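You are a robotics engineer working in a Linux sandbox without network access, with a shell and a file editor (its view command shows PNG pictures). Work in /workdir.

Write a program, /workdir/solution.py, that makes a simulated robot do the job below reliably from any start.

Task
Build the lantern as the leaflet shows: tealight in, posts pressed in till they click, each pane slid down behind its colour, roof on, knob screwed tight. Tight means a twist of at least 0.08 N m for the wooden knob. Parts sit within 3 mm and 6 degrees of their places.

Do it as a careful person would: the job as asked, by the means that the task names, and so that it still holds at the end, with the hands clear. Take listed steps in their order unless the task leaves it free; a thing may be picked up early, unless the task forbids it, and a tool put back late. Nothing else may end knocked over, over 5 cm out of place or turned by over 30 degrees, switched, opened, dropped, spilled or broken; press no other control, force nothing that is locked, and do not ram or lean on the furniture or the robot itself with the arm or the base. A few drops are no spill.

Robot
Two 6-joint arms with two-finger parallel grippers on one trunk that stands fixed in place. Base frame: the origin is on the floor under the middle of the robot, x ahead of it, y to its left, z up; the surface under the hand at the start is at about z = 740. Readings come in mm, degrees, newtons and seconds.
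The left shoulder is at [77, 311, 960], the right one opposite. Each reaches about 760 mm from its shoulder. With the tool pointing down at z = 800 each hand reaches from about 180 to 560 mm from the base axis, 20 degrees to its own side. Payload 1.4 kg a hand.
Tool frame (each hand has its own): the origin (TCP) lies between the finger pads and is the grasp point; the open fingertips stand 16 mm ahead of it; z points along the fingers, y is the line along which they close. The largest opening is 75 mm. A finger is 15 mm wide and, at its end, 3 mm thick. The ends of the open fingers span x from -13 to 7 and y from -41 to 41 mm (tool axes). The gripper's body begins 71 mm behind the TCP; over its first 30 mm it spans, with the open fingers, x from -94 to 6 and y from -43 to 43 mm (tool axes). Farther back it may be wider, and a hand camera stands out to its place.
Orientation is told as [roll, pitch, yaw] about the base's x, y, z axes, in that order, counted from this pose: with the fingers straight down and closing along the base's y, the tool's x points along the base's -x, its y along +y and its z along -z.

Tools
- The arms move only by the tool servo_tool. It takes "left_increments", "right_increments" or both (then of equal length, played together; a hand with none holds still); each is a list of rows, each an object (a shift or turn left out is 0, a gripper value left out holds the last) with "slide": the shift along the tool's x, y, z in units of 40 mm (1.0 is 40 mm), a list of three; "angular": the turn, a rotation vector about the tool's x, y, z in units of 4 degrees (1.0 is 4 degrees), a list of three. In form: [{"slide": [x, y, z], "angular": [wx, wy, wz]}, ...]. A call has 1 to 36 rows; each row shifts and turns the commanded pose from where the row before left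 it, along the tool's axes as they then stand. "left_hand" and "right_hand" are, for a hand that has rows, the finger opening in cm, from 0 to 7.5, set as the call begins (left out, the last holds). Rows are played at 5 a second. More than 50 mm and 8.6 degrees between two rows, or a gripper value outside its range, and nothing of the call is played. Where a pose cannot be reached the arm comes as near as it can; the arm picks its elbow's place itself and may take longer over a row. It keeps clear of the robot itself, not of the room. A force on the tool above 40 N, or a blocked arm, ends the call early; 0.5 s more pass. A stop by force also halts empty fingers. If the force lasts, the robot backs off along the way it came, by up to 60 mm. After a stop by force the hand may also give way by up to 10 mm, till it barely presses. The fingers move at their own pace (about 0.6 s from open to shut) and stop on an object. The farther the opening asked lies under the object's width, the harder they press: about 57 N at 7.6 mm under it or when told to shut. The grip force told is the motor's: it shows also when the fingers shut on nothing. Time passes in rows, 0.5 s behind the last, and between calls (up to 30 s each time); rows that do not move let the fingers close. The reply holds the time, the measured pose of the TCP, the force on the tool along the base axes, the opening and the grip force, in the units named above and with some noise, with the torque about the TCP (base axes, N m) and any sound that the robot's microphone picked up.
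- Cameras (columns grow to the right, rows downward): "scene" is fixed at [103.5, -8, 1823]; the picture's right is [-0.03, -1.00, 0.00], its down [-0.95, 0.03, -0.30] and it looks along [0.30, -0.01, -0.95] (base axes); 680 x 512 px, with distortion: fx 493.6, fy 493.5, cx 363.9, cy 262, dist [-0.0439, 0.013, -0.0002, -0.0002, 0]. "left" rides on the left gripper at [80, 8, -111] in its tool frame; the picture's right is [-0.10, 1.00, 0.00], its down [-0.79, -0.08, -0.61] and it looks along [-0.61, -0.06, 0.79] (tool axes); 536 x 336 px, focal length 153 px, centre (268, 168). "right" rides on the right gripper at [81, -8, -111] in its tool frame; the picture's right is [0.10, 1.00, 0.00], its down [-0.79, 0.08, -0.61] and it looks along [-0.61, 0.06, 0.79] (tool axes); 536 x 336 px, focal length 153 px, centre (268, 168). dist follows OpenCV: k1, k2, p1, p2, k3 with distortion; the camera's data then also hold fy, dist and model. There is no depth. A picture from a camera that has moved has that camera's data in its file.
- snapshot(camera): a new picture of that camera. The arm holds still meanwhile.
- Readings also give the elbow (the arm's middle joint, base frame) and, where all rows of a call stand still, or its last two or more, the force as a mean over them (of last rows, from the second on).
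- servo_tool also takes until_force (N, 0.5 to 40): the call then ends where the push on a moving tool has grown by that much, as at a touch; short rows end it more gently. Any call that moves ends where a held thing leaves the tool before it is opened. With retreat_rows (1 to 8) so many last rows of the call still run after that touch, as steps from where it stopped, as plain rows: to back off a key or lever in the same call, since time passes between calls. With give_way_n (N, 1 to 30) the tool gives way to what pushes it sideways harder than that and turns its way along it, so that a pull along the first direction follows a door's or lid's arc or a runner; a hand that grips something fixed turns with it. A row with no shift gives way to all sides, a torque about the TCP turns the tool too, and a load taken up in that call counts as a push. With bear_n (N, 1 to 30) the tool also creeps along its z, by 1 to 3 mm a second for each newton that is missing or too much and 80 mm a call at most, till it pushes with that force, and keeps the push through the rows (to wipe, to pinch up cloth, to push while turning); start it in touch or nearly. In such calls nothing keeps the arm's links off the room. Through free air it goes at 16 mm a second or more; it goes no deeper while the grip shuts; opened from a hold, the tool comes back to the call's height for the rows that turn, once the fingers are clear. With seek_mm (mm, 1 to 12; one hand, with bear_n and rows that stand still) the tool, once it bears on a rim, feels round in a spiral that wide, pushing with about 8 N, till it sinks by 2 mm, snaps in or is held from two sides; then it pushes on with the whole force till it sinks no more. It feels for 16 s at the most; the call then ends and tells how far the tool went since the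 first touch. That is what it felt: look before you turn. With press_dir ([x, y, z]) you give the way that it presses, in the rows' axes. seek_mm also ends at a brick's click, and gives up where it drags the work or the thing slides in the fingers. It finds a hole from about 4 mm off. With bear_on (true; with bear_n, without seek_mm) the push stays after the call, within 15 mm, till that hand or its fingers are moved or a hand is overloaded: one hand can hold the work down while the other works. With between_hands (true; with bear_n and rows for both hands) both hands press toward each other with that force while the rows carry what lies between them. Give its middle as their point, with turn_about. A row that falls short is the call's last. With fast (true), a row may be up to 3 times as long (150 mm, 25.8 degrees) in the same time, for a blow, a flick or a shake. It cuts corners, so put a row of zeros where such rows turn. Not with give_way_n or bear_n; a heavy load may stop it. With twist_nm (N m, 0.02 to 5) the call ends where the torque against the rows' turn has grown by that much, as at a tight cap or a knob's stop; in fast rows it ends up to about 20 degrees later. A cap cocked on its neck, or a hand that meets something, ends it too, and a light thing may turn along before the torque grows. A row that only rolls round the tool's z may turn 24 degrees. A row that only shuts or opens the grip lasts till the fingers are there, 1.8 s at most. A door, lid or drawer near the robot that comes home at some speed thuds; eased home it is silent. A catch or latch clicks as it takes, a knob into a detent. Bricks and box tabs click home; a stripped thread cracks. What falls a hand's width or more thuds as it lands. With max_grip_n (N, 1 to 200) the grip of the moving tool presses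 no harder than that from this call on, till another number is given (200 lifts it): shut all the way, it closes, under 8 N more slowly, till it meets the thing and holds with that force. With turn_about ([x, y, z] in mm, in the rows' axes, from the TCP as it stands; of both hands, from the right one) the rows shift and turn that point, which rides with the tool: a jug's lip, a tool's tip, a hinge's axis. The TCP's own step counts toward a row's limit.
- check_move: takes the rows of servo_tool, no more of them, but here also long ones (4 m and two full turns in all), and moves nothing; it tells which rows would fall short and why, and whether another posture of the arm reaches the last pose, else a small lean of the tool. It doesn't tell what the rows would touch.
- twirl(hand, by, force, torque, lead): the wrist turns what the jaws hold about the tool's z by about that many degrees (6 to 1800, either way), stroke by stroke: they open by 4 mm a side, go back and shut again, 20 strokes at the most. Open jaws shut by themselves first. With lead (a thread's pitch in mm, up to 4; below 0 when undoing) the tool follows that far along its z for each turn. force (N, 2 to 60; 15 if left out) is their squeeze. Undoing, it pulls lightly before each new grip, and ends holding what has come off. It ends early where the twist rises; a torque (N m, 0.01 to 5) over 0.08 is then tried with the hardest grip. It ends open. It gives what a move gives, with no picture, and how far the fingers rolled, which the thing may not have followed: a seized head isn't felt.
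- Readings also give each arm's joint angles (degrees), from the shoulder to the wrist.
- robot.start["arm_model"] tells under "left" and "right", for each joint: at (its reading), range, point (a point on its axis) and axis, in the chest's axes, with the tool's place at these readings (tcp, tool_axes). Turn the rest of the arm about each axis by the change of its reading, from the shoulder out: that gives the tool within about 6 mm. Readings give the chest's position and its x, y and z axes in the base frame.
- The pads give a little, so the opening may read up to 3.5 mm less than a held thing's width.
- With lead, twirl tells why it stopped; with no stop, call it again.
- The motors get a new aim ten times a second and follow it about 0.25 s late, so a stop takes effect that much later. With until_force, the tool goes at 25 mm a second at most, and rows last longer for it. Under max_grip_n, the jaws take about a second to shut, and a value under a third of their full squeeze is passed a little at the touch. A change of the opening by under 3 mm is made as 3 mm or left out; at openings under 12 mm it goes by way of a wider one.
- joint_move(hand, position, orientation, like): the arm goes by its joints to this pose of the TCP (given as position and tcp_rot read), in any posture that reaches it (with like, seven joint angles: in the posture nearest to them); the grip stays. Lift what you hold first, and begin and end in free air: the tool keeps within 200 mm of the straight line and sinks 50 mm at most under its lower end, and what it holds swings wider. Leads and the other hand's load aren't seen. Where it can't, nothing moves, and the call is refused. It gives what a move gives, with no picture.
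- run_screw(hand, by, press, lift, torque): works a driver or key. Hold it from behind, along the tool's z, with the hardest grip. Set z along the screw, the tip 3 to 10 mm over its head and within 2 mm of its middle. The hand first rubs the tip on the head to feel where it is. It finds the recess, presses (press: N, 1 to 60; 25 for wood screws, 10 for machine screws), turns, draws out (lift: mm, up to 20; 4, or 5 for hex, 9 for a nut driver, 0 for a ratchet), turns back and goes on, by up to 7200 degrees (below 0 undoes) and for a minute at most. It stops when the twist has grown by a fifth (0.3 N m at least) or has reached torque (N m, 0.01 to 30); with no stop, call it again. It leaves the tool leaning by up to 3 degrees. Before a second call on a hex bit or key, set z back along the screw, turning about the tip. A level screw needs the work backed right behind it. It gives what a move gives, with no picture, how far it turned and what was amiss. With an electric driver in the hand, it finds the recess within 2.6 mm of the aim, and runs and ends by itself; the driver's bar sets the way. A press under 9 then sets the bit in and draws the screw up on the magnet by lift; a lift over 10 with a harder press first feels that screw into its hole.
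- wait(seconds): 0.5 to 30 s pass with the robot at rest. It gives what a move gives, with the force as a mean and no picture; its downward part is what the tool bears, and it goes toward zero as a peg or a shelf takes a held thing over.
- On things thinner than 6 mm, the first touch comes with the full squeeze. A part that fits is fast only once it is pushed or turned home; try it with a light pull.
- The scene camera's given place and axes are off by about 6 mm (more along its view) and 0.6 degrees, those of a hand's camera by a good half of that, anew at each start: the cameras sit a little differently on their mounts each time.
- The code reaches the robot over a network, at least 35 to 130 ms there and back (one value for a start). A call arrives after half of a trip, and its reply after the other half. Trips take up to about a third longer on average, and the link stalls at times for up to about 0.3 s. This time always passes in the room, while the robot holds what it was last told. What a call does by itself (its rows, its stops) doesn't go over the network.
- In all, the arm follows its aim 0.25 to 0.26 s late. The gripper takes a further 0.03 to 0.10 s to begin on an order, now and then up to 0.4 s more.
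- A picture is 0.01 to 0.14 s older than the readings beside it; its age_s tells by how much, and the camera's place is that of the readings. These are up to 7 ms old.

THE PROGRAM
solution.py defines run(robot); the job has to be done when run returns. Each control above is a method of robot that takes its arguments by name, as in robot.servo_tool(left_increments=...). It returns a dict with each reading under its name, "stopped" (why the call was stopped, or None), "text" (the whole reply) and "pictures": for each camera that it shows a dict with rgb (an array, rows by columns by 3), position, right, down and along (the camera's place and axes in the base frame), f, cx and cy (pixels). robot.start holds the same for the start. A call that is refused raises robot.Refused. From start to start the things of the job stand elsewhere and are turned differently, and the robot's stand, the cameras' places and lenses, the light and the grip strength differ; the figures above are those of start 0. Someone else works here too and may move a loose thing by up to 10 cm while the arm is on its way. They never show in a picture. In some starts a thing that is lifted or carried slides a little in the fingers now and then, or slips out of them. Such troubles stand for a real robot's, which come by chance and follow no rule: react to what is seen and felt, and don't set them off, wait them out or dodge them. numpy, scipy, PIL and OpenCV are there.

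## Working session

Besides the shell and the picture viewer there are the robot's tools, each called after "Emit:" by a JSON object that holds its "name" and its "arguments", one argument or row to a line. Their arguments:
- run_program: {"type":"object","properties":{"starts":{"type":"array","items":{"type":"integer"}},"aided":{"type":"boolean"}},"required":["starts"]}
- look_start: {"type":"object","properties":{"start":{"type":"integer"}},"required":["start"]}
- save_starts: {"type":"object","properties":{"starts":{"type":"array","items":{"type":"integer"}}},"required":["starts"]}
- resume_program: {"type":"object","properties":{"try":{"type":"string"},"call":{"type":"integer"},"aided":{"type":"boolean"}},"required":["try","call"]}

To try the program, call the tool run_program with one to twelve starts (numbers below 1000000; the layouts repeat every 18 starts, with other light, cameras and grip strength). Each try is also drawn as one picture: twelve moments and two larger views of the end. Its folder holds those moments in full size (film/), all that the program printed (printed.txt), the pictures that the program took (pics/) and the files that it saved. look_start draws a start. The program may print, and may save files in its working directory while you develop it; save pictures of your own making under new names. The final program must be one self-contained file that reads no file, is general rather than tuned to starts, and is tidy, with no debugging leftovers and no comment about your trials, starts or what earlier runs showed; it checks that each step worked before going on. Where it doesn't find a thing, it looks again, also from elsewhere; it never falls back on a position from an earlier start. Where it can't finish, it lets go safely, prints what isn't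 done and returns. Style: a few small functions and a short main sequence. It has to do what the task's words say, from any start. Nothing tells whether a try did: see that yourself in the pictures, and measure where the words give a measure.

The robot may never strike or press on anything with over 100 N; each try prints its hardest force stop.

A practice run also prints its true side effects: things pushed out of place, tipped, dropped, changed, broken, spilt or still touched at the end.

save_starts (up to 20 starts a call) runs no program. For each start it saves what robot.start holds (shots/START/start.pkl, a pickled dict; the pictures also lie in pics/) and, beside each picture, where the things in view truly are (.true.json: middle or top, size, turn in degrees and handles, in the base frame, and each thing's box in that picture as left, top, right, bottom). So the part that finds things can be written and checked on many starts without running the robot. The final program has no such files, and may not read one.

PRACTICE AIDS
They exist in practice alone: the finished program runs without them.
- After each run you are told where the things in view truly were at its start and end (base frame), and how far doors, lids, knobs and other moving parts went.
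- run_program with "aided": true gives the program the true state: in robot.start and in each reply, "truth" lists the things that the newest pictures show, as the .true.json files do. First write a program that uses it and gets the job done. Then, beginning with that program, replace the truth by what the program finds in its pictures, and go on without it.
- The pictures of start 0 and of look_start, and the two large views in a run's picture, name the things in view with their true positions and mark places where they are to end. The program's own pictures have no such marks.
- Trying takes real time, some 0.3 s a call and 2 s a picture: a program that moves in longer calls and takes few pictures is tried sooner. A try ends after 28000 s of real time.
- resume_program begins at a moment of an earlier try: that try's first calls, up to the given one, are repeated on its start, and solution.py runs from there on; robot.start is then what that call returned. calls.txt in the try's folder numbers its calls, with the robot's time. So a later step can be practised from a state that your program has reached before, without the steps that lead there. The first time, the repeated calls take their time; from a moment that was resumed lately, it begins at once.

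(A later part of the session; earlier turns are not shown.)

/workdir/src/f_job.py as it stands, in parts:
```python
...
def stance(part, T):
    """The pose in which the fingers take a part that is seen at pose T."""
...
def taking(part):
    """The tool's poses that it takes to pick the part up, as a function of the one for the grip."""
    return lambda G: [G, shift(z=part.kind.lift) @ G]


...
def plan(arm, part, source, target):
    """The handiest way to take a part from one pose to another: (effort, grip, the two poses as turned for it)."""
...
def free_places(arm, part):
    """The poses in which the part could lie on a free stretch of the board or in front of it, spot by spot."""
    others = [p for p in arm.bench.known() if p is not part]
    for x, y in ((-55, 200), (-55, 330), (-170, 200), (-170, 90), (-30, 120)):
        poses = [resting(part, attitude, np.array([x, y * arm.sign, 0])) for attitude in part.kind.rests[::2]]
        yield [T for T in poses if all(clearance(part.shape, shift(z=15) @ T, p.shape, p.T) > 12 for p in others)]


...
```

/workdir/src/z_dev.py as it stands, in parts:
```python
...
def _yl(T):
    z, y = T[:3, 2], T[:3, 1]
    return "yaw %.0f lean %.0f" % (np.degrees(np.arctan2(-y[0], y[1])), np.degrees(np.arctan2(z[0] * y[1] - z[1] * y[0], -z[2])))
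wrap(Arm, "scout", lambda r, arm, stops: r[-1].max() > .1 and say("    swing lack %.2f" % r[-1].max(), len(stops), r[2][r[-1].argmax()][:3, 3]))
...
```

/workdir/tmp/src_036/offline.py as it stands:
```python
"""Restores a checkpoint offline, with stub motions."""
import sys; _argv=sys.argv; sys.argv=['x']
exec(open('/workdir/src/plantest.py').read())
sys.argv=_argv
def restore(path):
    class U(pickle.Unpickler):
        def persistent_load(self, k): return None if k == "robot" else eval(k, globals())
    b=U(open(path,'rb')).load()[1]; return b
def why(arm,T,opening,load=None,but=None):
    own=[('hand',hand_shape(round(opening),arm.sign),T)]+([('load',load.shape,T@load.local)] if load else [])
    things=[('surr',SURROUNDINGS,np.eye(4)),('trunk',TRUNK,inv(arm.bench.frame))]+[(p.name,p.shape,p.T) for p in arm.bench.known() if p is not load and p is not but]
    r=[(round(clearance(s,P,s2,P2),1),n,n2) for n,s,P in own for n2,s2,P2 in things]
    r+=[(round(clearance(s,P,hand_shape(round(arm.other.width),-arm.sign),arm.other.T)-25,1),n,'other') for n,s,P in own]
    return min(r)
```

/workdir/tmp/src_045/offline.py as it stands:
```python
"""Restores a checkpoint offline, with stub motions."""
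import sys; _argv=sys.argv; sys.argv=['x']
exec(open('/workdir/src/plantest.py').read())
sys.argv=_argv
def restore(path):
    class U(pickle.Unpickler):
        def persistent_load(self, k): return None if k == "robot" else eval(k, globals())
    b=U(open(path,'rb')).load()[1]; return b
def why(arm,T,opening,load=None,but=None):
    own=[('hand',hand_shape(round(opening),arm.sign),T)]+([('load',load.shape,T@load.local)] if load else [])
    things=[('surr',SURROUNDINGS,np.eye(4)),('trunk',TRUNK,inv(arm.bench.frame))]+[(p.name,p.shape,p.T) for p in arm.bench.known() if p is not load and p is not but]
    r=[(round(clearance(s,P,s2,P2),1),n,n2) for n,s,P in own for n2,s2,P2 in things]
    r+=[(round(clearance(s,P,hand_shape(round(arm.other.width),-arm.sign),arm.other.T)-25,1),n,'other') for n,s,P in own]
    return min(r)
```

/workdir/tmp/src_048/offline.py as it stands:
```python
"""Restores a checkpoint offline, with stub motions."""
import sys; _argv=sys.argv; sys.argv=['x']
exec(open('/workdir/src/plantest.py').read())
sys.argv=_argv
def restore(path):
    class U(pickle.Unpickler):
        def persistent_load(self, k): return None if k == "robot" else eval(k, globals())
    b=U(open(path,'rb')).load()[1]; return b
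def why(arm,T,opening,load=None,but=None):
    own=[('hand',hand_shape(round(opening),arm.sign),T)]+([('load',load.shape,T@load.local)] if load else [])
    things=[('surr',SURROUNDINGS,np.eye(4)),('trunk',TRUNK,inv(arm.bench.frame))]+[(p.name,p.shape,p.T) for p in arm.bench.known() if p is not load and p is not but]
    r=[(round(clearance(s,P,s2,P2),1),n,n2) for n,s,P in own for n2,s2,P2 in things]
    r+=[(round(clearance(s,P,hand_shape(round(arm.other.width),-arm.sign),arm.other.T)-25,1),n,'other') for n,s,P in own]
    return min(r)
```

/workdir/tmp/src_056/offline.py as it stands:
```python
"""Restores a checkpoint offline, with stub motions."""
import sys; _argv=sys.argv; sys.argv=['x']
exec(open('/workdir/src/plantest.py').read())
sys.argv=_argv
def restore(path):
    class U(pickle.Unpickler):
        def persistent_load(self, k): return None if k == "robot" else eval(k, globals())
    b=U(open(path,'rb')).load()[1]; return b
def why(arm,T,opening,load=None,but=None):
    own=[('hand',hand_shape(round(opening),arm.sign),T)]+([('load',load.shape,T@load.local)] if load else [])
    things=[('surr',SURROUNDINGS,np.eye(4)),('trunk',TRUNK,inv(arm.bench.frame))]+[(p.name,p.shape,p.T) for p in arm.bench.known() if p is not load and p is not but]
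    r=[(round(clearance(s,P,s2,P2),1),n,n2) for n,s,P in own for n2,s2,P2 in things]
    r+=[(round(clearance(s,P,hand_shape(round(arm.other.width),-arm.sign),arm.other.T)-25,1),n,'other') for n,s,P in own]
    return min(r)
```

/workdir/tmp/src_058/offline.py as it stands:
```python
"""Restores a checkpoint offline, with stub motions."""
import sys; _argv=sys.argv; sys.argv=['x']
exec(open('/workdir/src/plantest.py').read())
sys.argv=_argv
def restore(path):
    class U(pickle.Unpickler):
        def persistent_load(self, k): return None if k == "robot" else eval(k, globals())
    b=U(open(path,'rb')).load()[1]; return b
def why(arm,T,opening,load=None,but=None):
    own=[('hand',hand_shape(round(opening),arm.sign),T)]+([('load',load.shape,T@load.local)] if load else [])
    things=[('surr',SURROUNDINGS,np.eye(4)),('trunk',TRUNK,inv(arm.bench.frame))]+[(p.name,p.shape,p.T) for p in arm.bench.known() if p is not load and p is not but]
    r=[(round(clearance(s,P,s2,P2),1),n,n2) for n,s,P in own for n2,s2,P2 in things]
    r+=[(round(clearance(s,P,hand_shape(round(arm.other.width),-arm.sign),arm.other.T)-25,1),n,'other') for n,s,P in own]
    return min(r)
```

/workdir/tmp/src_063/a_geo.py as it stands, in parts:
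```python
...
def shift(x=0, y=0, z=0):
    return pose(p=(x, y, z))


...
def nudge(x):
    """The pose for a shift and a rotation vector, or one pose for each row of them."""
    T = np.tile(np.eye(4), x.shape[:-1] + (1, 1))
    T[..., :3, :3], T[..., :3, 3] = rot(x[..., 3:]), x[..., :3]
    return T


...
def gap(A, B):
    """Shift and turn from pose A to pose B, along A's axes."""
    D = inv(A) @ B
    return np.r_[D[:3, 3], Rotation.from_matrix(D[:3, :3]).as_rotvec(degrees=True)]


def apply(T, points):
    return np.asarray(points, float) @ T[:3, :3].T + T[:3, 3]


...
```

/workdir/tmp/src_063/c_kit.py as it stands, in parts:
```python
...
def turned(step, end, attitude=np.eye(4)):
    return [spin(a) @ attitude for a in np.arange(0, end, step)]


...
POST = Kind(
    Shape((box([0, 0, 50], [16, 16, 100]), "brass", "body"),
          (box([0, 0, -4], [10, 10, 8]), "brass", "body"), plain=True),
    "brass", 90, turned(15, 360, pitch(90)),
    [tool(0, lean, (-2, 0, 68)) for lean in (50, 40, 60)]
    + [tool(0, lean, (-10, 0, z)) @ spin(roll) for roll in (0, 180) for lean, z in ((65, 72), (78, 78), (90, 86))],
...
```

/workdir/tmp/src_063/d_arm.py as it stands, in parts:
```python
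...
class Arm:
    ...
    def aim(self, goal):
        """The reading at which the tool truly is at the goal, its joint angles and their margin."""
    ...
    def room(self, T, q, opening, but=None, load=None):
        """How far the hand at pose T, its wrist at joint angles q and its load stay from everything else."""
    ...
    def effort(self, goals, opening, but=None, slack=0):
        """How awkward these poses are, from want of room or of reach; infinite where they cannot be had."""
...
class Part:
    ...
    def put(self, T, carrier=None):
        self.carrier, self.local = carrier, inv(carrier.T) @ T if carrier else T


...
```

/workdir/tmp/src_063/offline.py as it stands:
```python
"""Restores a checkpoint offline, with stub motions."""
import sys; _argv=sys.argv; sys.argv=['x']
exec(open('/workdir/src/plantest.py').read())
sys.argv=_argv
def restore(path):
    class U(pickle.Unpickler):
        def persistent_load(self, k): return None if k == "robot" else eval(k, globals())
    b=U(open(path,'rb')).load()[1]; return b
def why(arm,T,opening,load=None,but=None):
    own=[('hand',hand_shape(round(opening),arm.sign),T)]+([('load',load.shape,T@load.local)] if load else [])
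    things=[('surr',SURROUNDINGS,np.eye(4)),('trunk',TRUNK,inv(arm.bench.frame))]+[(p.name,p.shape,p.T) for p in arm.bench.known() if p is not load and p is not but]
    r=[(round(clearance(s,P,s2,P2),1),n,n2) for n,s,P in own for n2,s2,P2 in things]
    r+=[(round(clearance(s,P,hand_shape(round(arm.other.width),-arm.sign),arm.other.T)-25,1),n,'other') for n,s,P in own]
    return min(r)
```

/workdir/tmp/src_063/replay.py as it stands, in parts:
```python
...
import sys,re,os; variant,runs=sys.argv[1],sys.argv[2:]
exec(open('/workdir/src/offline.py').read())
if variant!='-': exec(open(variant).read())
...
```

```bash
cd /workdir; for s in 110 112; do echo "=== $s"; grep -v "look [lr]\|swing\|sink\|fingers [lr]\|settled\|press \|base?" runs/064_start$s/printed.txt | cut -c1-190 | awk '/DROP/{p=1} p' | grep -v "confirm post.*tilt [0-3]$\|watch post.*tilt [0-9]$" | head -62; done
```

```text
=== 110
[75 90s] DROP post [ 62.2 143.1  36.2]
dropped on purpose; trying again
[83 99s]      watch post [26] 0.52 (0.52 0.56) moved [ 0.1  0.2 -0.1 -0.2  0.4  0.1] | est [ 65.2 136.7  62.3] true [ 54. 137.  60.] tilt 13
[85 100s]      watch post [27] 0.49 (0.49 0.50) moved [ 0.1  0.2 -0.1 -0.2  0.3  0.1] | est [ 64.3 136.5  54.3] true [ 53. 137.  52.] tilt 13
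[97 114s]    spot roof 28 True [-51.1 224.7 -18.9  -0.3   0.2  28.6] [71.2 71.3 69.3 61.5 24.5 41. ]
[99 116s]    spot roof 29 True [-50.8 225.1 -18.5   0.2  -0.2  28.7] [78.  77.9 75.9 62.5 51.8 11.9 77.5]
[101 118s]    spot knob 30 True [ 20.3 370.9 -20.2  -0.2  -0.3   0.4] [82.3 73.8 61.4 74.6 70.1 52.1]
[103 121s]    spot knob 31 True [ 20.5 371.1 -20.3   0.1  -1.2   1.3] [90.  45.  36.8 40.2 54.4 47.1 89.9]
[106 125s]    spot post 32 True [ 64.4 138.2   2.7  -0.2  98.3  -1.2] [69.6 62.7 62.2 69.7 63.4 74.3 36.9 38.3]
[108 128s]    spot post 33 True [ 155.4  136.7   -7.7 -119.6    1.8  134.3] [84.  83.4 85.8 82.3 83.9 83.6 82.6]
[108 128s]   plan post inf  cpu 16
no grip takes the post to its place; trying again
[112 134s]    spot post 34 True [ 58.2 137.7  -1.5   2.7  93.6   1.2] [66.3 68.9 70.7 40.  68.5 33.8 54.9 37.4]
[114 136s]    spot post 35 True [ 57.  140.1   0.3   1.6  94.1   1.6] [74.9 64.7 75.3 79.1 68.5 81.5 68.4]
[114 136s]   plan post inf  cpu 19
no grip takes the post to its place; trying again
[118 142s]    spot post 36 True [ 61.9 138.5   5.4  -0.8 102.3  -2.5] [76.8 67.1 72.  66.9 63.4 66.6 70.9 35.1]
[120 145s]    spot post 37 True [ 157.   136.9   -8.7 -120.     1.9  134.1] [84.4 83.9 84.7 85.1 81.8 71.1 79.6]
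[120 145s]   plan post inf  cpu 22
no grip takes the post to its place; trying again
[122 149s] ===== post 2
[122 149s]   plan post 1.0 yaw -0 lean 50 -> yaw -0 lean 50 cpu 23
[154 178s]    !!  ['heard: snap']
[160 185s] ===== post 3
[160 185s]   plan post 1.0 yaw -0 lean 50 -> yaw 0 lean 50 cpu 25
[194 218s]    !!  ['heard: snap']
[200 225s] ===== post 4
[200 225s]   plan post 1.0 yaw -0 lean 50 -> yaw -0 lean 50 cpu 28
[234 257s]    !!  ['heard: snap']
[240 264s] ===== post 1
[244 269s]    spot post 68 True [ 62.  137.8   4.2  -0.1  99.5  -2.1] [70.5 84.6 73.1 58.  70.5 62.3 81.8 39.6]
[246 273s]    spot post 69 True [ 56.5 138.7   3.5   1.5  96.8  -3.4] [74.8 70.8 65.6 70.8 16.3 17.6 73.5]
[246 273s]   plan post inf  cpu 33
no grip takes the post to its place; trying again
[250 286s]    spot post 70 True [ 55.5 137.9   2.9  -0.1  95.7  -1.7] [73.7 68.5 65.1 64.7 74.4 72.7 75.4 36.6]
[252 291s]    spot post 71 True [ 56.7 136.7   1.6   2.8  95.6  -0.6] [74.3 80.4 77.9 69.6 76.3 68.  77.4]
[252 291s]   plan post inf  cpu 43
no grip takes the post to its place; trying again
[256 304s]    spot post 72 True [ 61.2 137.7   6.4  -0.2 103.2  -1.8] [68.7 76.  71.9 71.2 73.  67.5 73.2 36.5]
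[258 308s]    spot post 73 True [ 63.4 141.7   5.8   6.  101.9  -7.1] [77.9 78.6 75.  68.9 82.2 65.2 67.6]
[258 308s]   plan post inf  cpu 52
no grip takes the post to its place; trying again
[262 321s]    spot post 74 True [ 61.7 138.    5.3   0.  101.2  -1.9] [76.1 68.7 70.5 66.9 71.8 67.7 79.3 38.4]
[264 325s]    spot post 75 True [ 56.5 134.8  -0.4   2.1  94.8  -0.1] [81.1 76.4 74.4 69.3 80.4 69.  67.5]
[264 325s]   plan post inf  cpu 62
no grip takes the post to its place; trying again
[268 339s]    spot post 76 True [ 152.   136.7   -6.9 -120.5   -2.5  129.3] [66.1 75.7 67.8 36.8 74.7 75.9 72.6 33.2]
[270 343s]    spot post 77 True [ 57.  136.    0.8   1.7  95.3  -1. ] [70.  76.2 72.2 67.5 67.1 67.1 57.5]
[270 343s]   plan post inf  cpu 72
no grip takes the post to its place; trying again
[274 356s]    spot post 78 True [ 158.6  136.   -10.   118.5   -2.3 -135.4] [65.2 73.4 72.9 74.  65.3 63.7 72.7 35.6]
[276 361s]    spot post 79 True [ 56.3 134.7  -0.5  -0.6  94.   -1.3] [77.2 66.4 68.5 70.5 13.9 16.2 71. ]
[276 361s]   plan post inf  cpu 82
no grip takes the post to its place; trying again
[280 374s]    spot post 80 True [ 57.8 138.4  -0.3   3.9  95.    1.9] [74.5 69.1 66.2 63.  75.6 68.2 43.4 35.6]
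[282 378s]    spot post 81 False [ 57.8 138.4  -0.3   3.9  95.    1.9] [71.6 71.3 60.8 65.2 72.7 79.4 59.3]
[284 382s]    spot post 82 True [ 155.9  136.7   -8.9 -119.6    0.9  133.4] [65.3 64.3 64.  66.7 71.6 65.1 67.1 38.2]
[286 386s]    spot post 83 True [ 56.2 133.3  -1.5   1.   94.1   0.4] [76.  67.4 68.7 79.8 16.4 15.5 68.8]
[286 386s]   plan post inf  cpu 94
no grip takes the post to its place; trying again
[290 399s]    spot post 84 True [ 152.9  136.    -8.1  120.8   -5.7 -130.3] [74.1 71.5 66.9 71.5 67.  70.9 41.2 35.1]
[292 403s]    spot post 85 True [ 56.2 130.5  -4.2  -1.   92.    2.2] [76.6 80.4 74.1 68.7 80.4 47.6 64.5]
=== 112
[73 88s] DROP post [ 47.4 133.5  27.2]
dropped on purpose; trying again
[79 97s]    spot roof 25 True [-35.8 220.7 -19.1  -0.4  -0.2   8.1] [77.7 77.8 77.5 31.4  6.5  4.4]
[81 99s]    spot roof 26 True [-35.6 220.9 -19.   -0.   -0.4   8. ] [79.1 76.3 71.1 43.5  8.6  8.9 76.2]
[83 101s]    spot knob 27 True [ -8.4 435.5 -16.2  10.6  89.5 -10.5] [89.  64.7 83.7 66.3 83.1 55. ]
[85 103s]    spot knob 28 True [ -7.9 435.7 -16.5  11.7  89.2 -11.8] [82.6 61.7 61.7 82.4 63.9 83.  81.9]
[88 108s]    spot post 29 True [ 49.3 131.2   0.1  -5.6  93.3  -4.6] [70.3 70.8 65.7 73.2 72.7 59.6 37.1 49. ]
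[90 111s]    spot post 30 False [ 49.3 131.2   0.1  -5.6  93.3  -4.6] [55.9 58.7 70.9 71.8 51.6 59.5 59.5]
[92 114s]    spot post 31 True [ 53.6 130.9   0.3   0.4  95.7   1.1] [75.2 79.7 67.8 72.5 72.8 75.4 39.3 47.2]
[94 117s]    spot post 32 False [ 53.6 130.9   0.3   0.4  95.7   1.1] [63.1 52.2 67.4 59.9 33.2 52.9 55. ]
[97 121s]    spot post 33 False None [66.7 66.5 69.1 67.7 65.2 54.7  5.3  7.9]
[99 124s]    spot post 34 False None [28.5 26.3 25.  25.6 19.5 38.8  4.7  3.6]
[101 126s]    spot post 35 True [ 43.4 129.1  -0.6  -1.   95.6   1.1] [69.9 60.6 57.9 69.9 57.1 61.8 19.5 12.2]
[104 130s]    spot post 36 True [ 146.3  126.3   -4.8  123.5   -7.  -124.6] [59.8 65.5 58.1 63.4 58.6 59.7 55.4]
[104 130s]   plan post inf  cpu 23
[106 137s]      confirm post [37] 0.83 (0.68 0.83) moved [ 4.   5.6  2.5 -0.5  2.8  0.5] | est [104.2 132.1  -1.9] true [ 91. 132.   1.] tilt 90
[108 138s]      confirm post [38] 0.79 (0.79 0.78) moved [-0.3  0.2  0.3 -0.  -0.1  0. ] | est [103.9 132.3  -1.6] true [ 91. 132.   1.] tilt 90
[110 140s]      confirm post [39] 0.71 (0.71 0.80) moved [ 0.  -0.1 -0.8  0.5 -0.4 -0.1] | est [103.9 132.1  -2.3] true [ 91. 132.   1.] tilt 90
[116 146s]      watch post [40] 0.74 (0.74 0.81) moved [ 0.6 -0.2 -1.1  0.2 -0.2  0.5] | est [103.7 131.1  53. ] true [ 93. 131.  56.] tilt 90
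[119 152s]      watch post [41] 0.70 (0.70 0.73) moved [-0.  -0.1 -0.8  0.1 -0.5  0.3] | est [-168.6  202.3   15.2] true [-169.  214.   19.] tilt 87
[121 153s]      watch post [42] 0.72 (0.72 0.77) moved [ 0.  -0.1 -0.5  0.1 -0.   0.3] | est [-168.9  201.2   -2.9] true [-169.  212.    0.] tilt 87
[133 169s]    spot post 43 True [-168.7  258.   -23.5   71.7   61.6  -66.9] [78.3 73.1 76.7 61.  73.7 67.8 72.   0. ]
[135 171s]    spot post 44 True [-164.   160.9  -31.9  -70.8   64.9   66.7] [80.8 84.5 62.5 76.5 50.  51.6 77.8]
[135 171s]   plan post 4.5 yaw 90 lean -24 -> yaw -0 lean 65 cpu 31
[137 177s]      confirm post [45] 0.16 (0.06 0.16) moved [-7.1 -0.6  0.7  0.4  1.4  0.5] | est [-171.5  206.3  -30.3] true [-172.  212.  -21.] tilt 90
[139 178s]      confirm post [46] 0.10 (0.10 0.11) moved [-1.4 -0.1  1.3  1.9 -0.8  1.1] | est [-165.7  206.9  -29.7] true [-172.  212.  -21.] tilt 90
[141 180s]      confirm post [47] 0.18 (0.06 0.18) moved [-9.2 -2.   0.5  0.5 -0.8 -0.1] | est [-173.5  204.9  -30.5] true [-172.  209.  -21.] tilt 90
the post is not in the fingers; trying again
[146 189s]    spot post 48 True [-169.7  160.1  -22.9  -69.4   68.2   69.9] [64.3 64.3 58.1 61.2 43.1 37.1 64.  68.9]
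[148 192s]    spot post 49 True [-162.8  156.9  -32.4  -71.7   65.6   66.8] [81.6 81.5 85.5 84.6 72.5 60.3 68.5]
[148 192s]   plan post 4.9 yaw 91 lean -25 -> yaw -0 lean 65 cpu 34
[150 198s]      confirm post [50] 0.15 (0.05 0.15) moved [-7.9  0.4  0.9  0.6  1.7  1.4] | est [-171.3  203.3  -31.4] true [-172.  207.  -21.] tilt 90
[152 199s]      confirm post [51] 0.06 (0.06 0.08) moved [-2.  -0.2  1.9  3.2 -0.8  1.9] | est [-165.4  202.7  -30.4] true [-172.  207.  -21.] tilt 90
[154 200s]      confirm post [52] 0.18 (0.07 0.18) moved [-9.8  0.3  1.1  0.6  2.6  1. ] | est [-173.3  203.2  -31.2] true [-172.  207.  -21.] tilt 90
the post is not in the fingers; trying again
[157 205s] ===== post 2
[157 205s]   plan post 1.0 yaw -0 lean 50 -> yaw 0 lean 50 cpu 34
[191 238s]    !!  ['heard: snap']
[197 245s] ===== post 3
[197 245s]   plan post 1.0 yaw -0 lean 50 -> yaw 0 lean 50 cpu 37
[232 279s]    !!  ['heard: snap']
[238 285s] ===== post 4
[238 285s]   plan post 1.0 yaw -0 lean 50 -> yaw -0 lean 50 cpu 40
[271 317s]    !!  ['heard: snap']
[277 323s] ===== post 1
[281 328s]    spot post 83 True [-177.1  255.3  -26.6   72.7   54.7  -47.6] [59.6 59.7 73.2 72.8 66.1 64.9 66.1 65.4]
[283 331s]    spot post 84 True [-154.   159.   -34.4  -76.3   59.    74.6] [83.1 78.8 78.  70.8 74.2 72.6 79.7]
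[283 331s]   plan post inf  cpu 45
no grip takes the post to its place; trying again
[287 344s]    spot post 85 True [-174.1  254.6  -26.    65.2   67.7  -61.4] [70.5 71.6 80.1 80.1 71.1 72.3 72.2 73.3]
[289 346s]    spot post 86 True [-155.3  158.6  -32.8  -76.7   62.    73.3] [82.  78.  77.7 73.7 76.7 78.9 75.9]
[289 346s]   plan post inf  cpu 56
no grip takes the post to its place; trying again
[293 358s]    spot post 87 True [-176.1  255.4  -23.1   65.9   65.7  -60.7] [69.4 69.7 80.9 82.1 71.6 72.3 72.7 66.4]
[295 361s]    spot post 88 True [-154.4  158.9  -34.2  -76.1   57.4   74.8] [78.9 76.2 79.8 72.5 71.3 75.7 75.5]
[295 361s]   plan post inf  cpu 66
no grip takes the post to its place; trying again
[299 374s]    spot post 89 True [-173.1  256.   -27.1   63.9   63.   -65.6] [60.5 74.6 69.3 56.4 54.4 77.5 69.5 70.4]
[301 376s]    spot post 90 True [-154.   158.3  -34.8  -76.4   59.    74. ] [82.5 73.9 66.6 77.5 73.7 75.4 77.7]
[301 376s]   plan post inf  cpu 78
no grip takes the post to its place; trying again
[305 389s]    spot post 91 True [-175.8  254.7  -23.1   66.    66.9  -59.8] [75.  71.3 71.8 77.4 73.8 72.7 71.9 74.8]
```

```bash
cd /workdir; python src/lv.py 064_start112 1.6 2 43 44 45 84; cp tmp/a.png tmp/b.png; python src/lv.py 064_start110 1.6 2 32 33 69 85
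```

```text
(no output)
```

View /workdir/tmp/b.png

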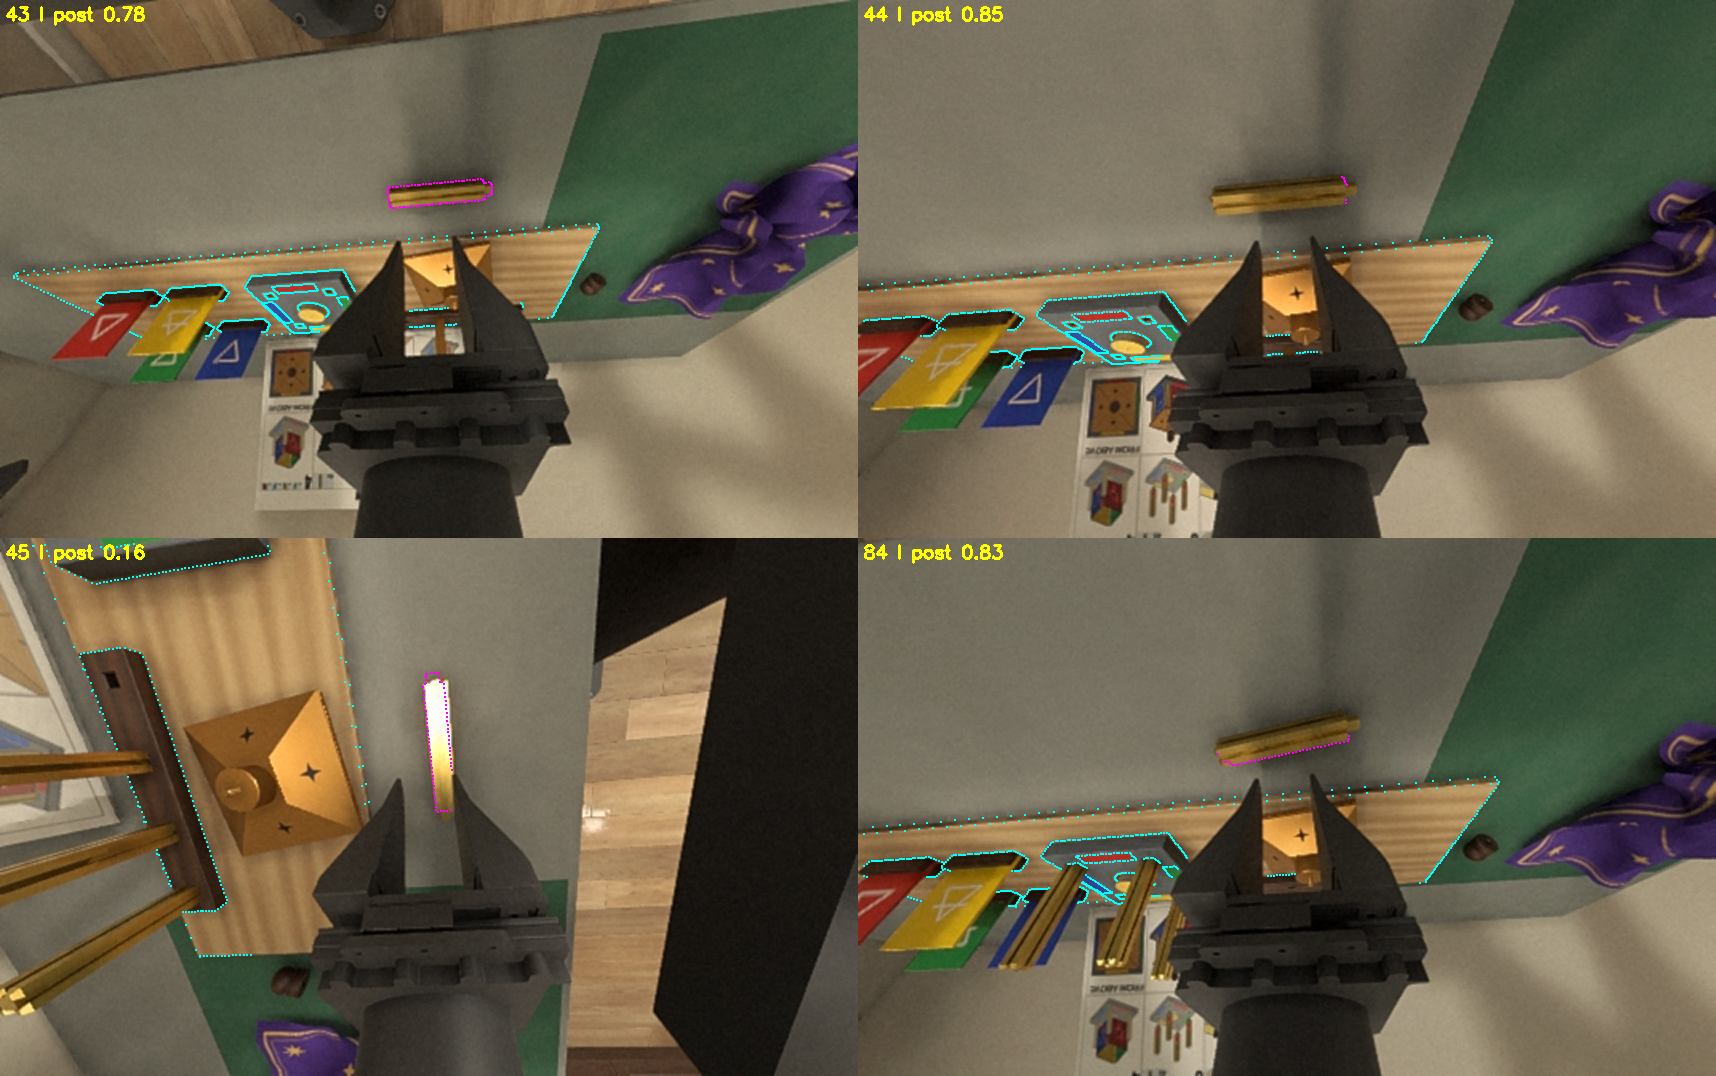

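View /workdir/tmp/a.png

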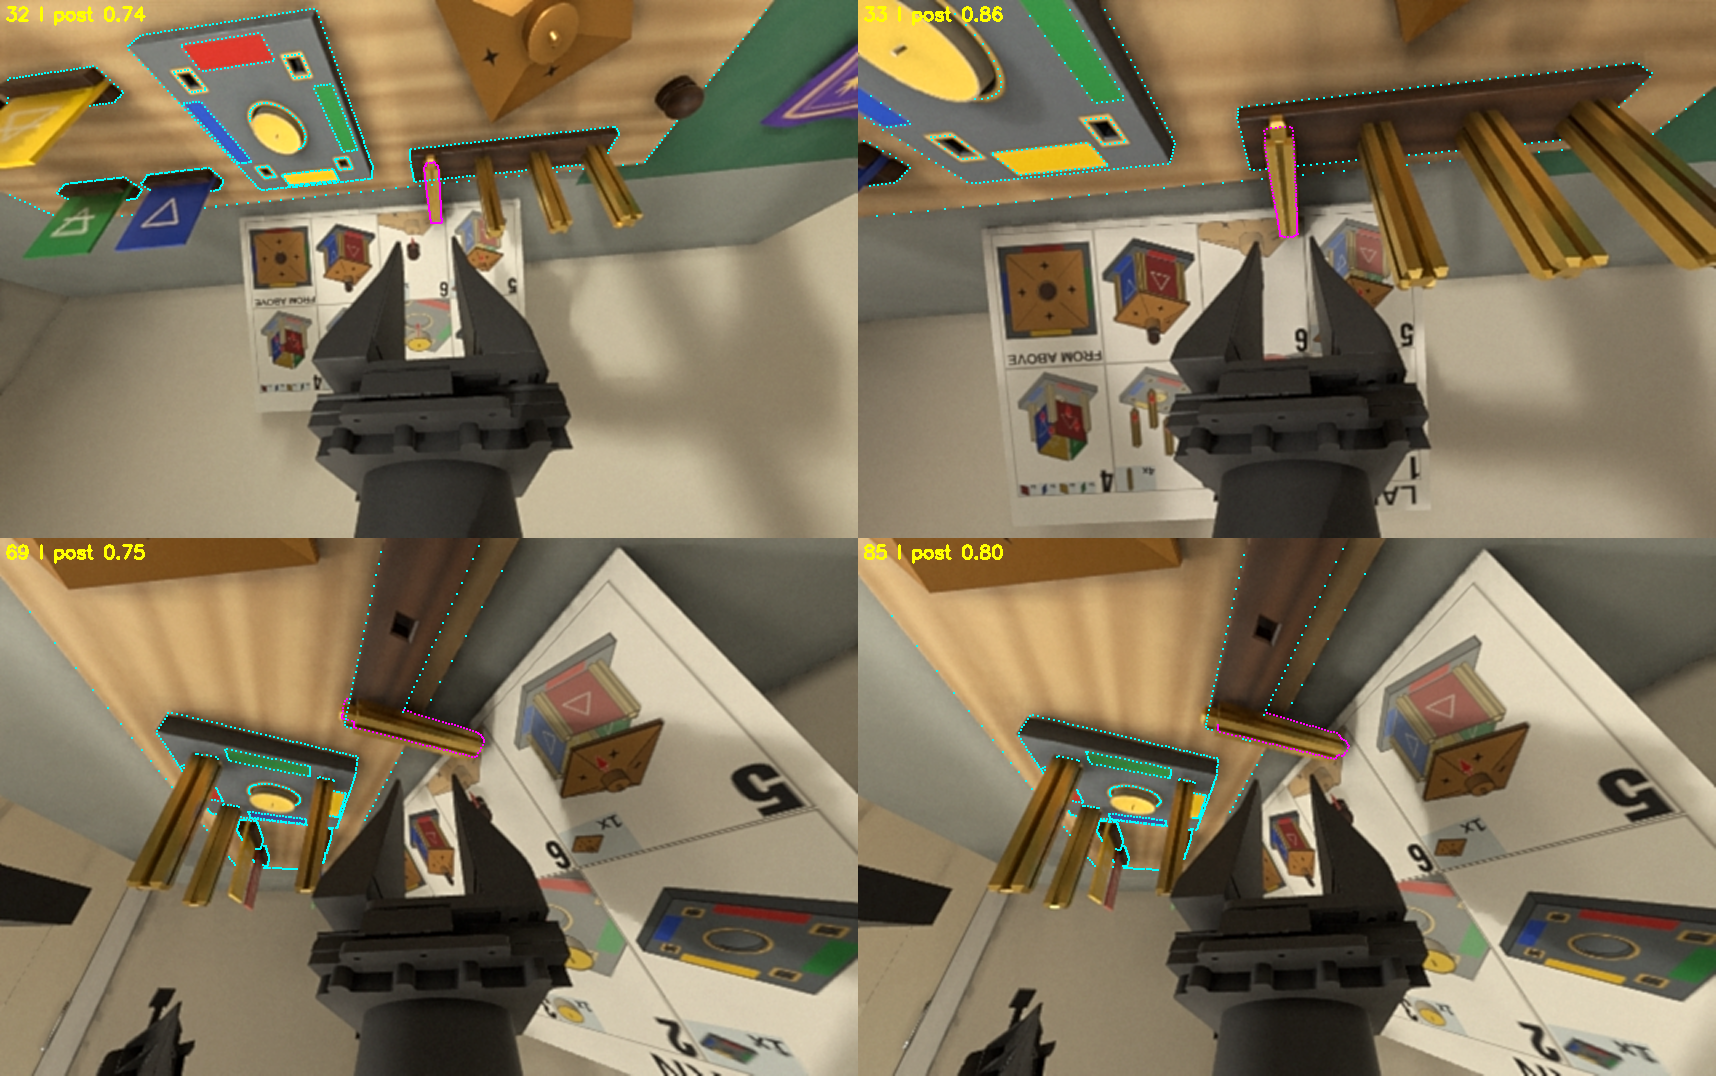

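```bash
cd /workdir; ls runs/064_start{110,103,104,113}/cp_*; cat > tmp/why3.py <<'EOF'
import sys; args=sys.argv[1:]
exec(open('/workdir/src/offline.py').read())
np.set_printoptions(precision=1,suppress=True,linewidth=200)
b=restore(args[0]); k=int(args[1]); x=np.array(eval(args[2]),float)
arm=b.left; part=b.parts[k]; part.put(nudge(x))
src=stance(part,part.T); print('stance',gap(np.eye(4),src),'middle',apply(src,POST.shape.middle), 'axis',src[:3,2])
def yl(T):
    z, y = T[:3, 2], T[:3, 1]
    return "yaw %.0f lean %.0f" % (np.degrees(np.arctan2(-y[0], y[1])), np.degrees(np.arctan2(z[0] * y[1] - z[1] * y[0], -z[2])))
for g,grip in enumerate([*POST.grips,*POST.spare]):
    for T in src@turned(90,360):
        G=T@grip
        if G[2,2]<-.3:
            _,q,m=arm.aim(G); _,q2,m2=arm.aim(shift(z=56)@G)
            if min(m,m2)>-10: print(g,G[:3,3],yl(G),'margin %.0f %.0f'%(m,m2),'room %.1f'%arm.room(G,q,30,part),why(arm,G,30,but=part),'effort %.1f'%arm.effort(taking(part)(G),30,part))
home=b.base.T@part.home
for poses in free_places(arm,part):
    print(len(poses),[round(plan(arm,part,T,home)[0],1) for T in poses])
EOF
python tmp/why3.py runs/064_start110/cp_240.pkl 1 "[56.5,138.7,3.5,1.5,96.8,-3.4]"
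```

```text
runs/064_start103/cp_102.pkl
runs/064_start103/cp_140.pkl
runs/064_start103/cp_176.pkl
runs/064_start103/cp_22.pkl
runs/064_start103/cp_309.pkl
runs/064_start103/cp_64.pkl
runs/064_start104/cp_22.pkl
runs/064_start104/cp_225.pkl
runs/064_start104/cp_245.pkl
runs/064_start104/cp_286.pkl
runs/064_start104/cp_325.pkl
runs/064_start104/cp_60.pkl
runs/064_start110/cp_122.pkl
runs/064_start110/cp_160.pkl
runs/064_start110/cp_200.pkl
runs/064_start110/cp_22.pkl
runs/064_start110/cp_240.pkl
runs/064_start110/cp_64.pkl
runs/064_start113/cp_102.pkl
runs/064_start113/cp_140.pkl
runs/064_start113/cp_180.pkl
runs/064_start113/cp_22.pkl
runs/064_start113/cp_60.pkl
stance [ 56.5 138.7   3.5   2.7  96.8  -2.4] middle [102.1 136.2  -1.9] axis [ 1.  -0.1 -0.1]
13 [102.6 136.2   8. ] yaw -3 lean 18 margin 17 3 room 11.2 (np.float64(11.2), 'hand', 'board') effort 5.9
17 [ 99.3 136.3   6.2] yaw -3 lean 38 margin 64 61 room 9.7 (np.float64(9.7), 'hand', 'board') effort 0.6
27 [124.1 135.    3.3] yaw -3 lean 38 margin 54 51 room 5.2 (np.float64(5.2), 'hand', 'surr') effort 1.3
33 [ 77.9 137.5  11. ] yaw -3 lean 18 margin 36 29 room 2.5 (np.float64(2.5), 'hand', 'board') effort 2.7
37 [ 74.5 137.7   9.2] yaw -3 lean 38 margin 72 69 room 1.7 (np.float64(1.7), 'hand', 'board') effort 3.6
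0 []
4 [inf, inf, inf, inf]
6 [inf, inf, inf, inf, inf, inf]
9 [inf, inf, inf, inf, inf, inf, inf, inf, inf]
4 [inf, inf, inf, inf]
```

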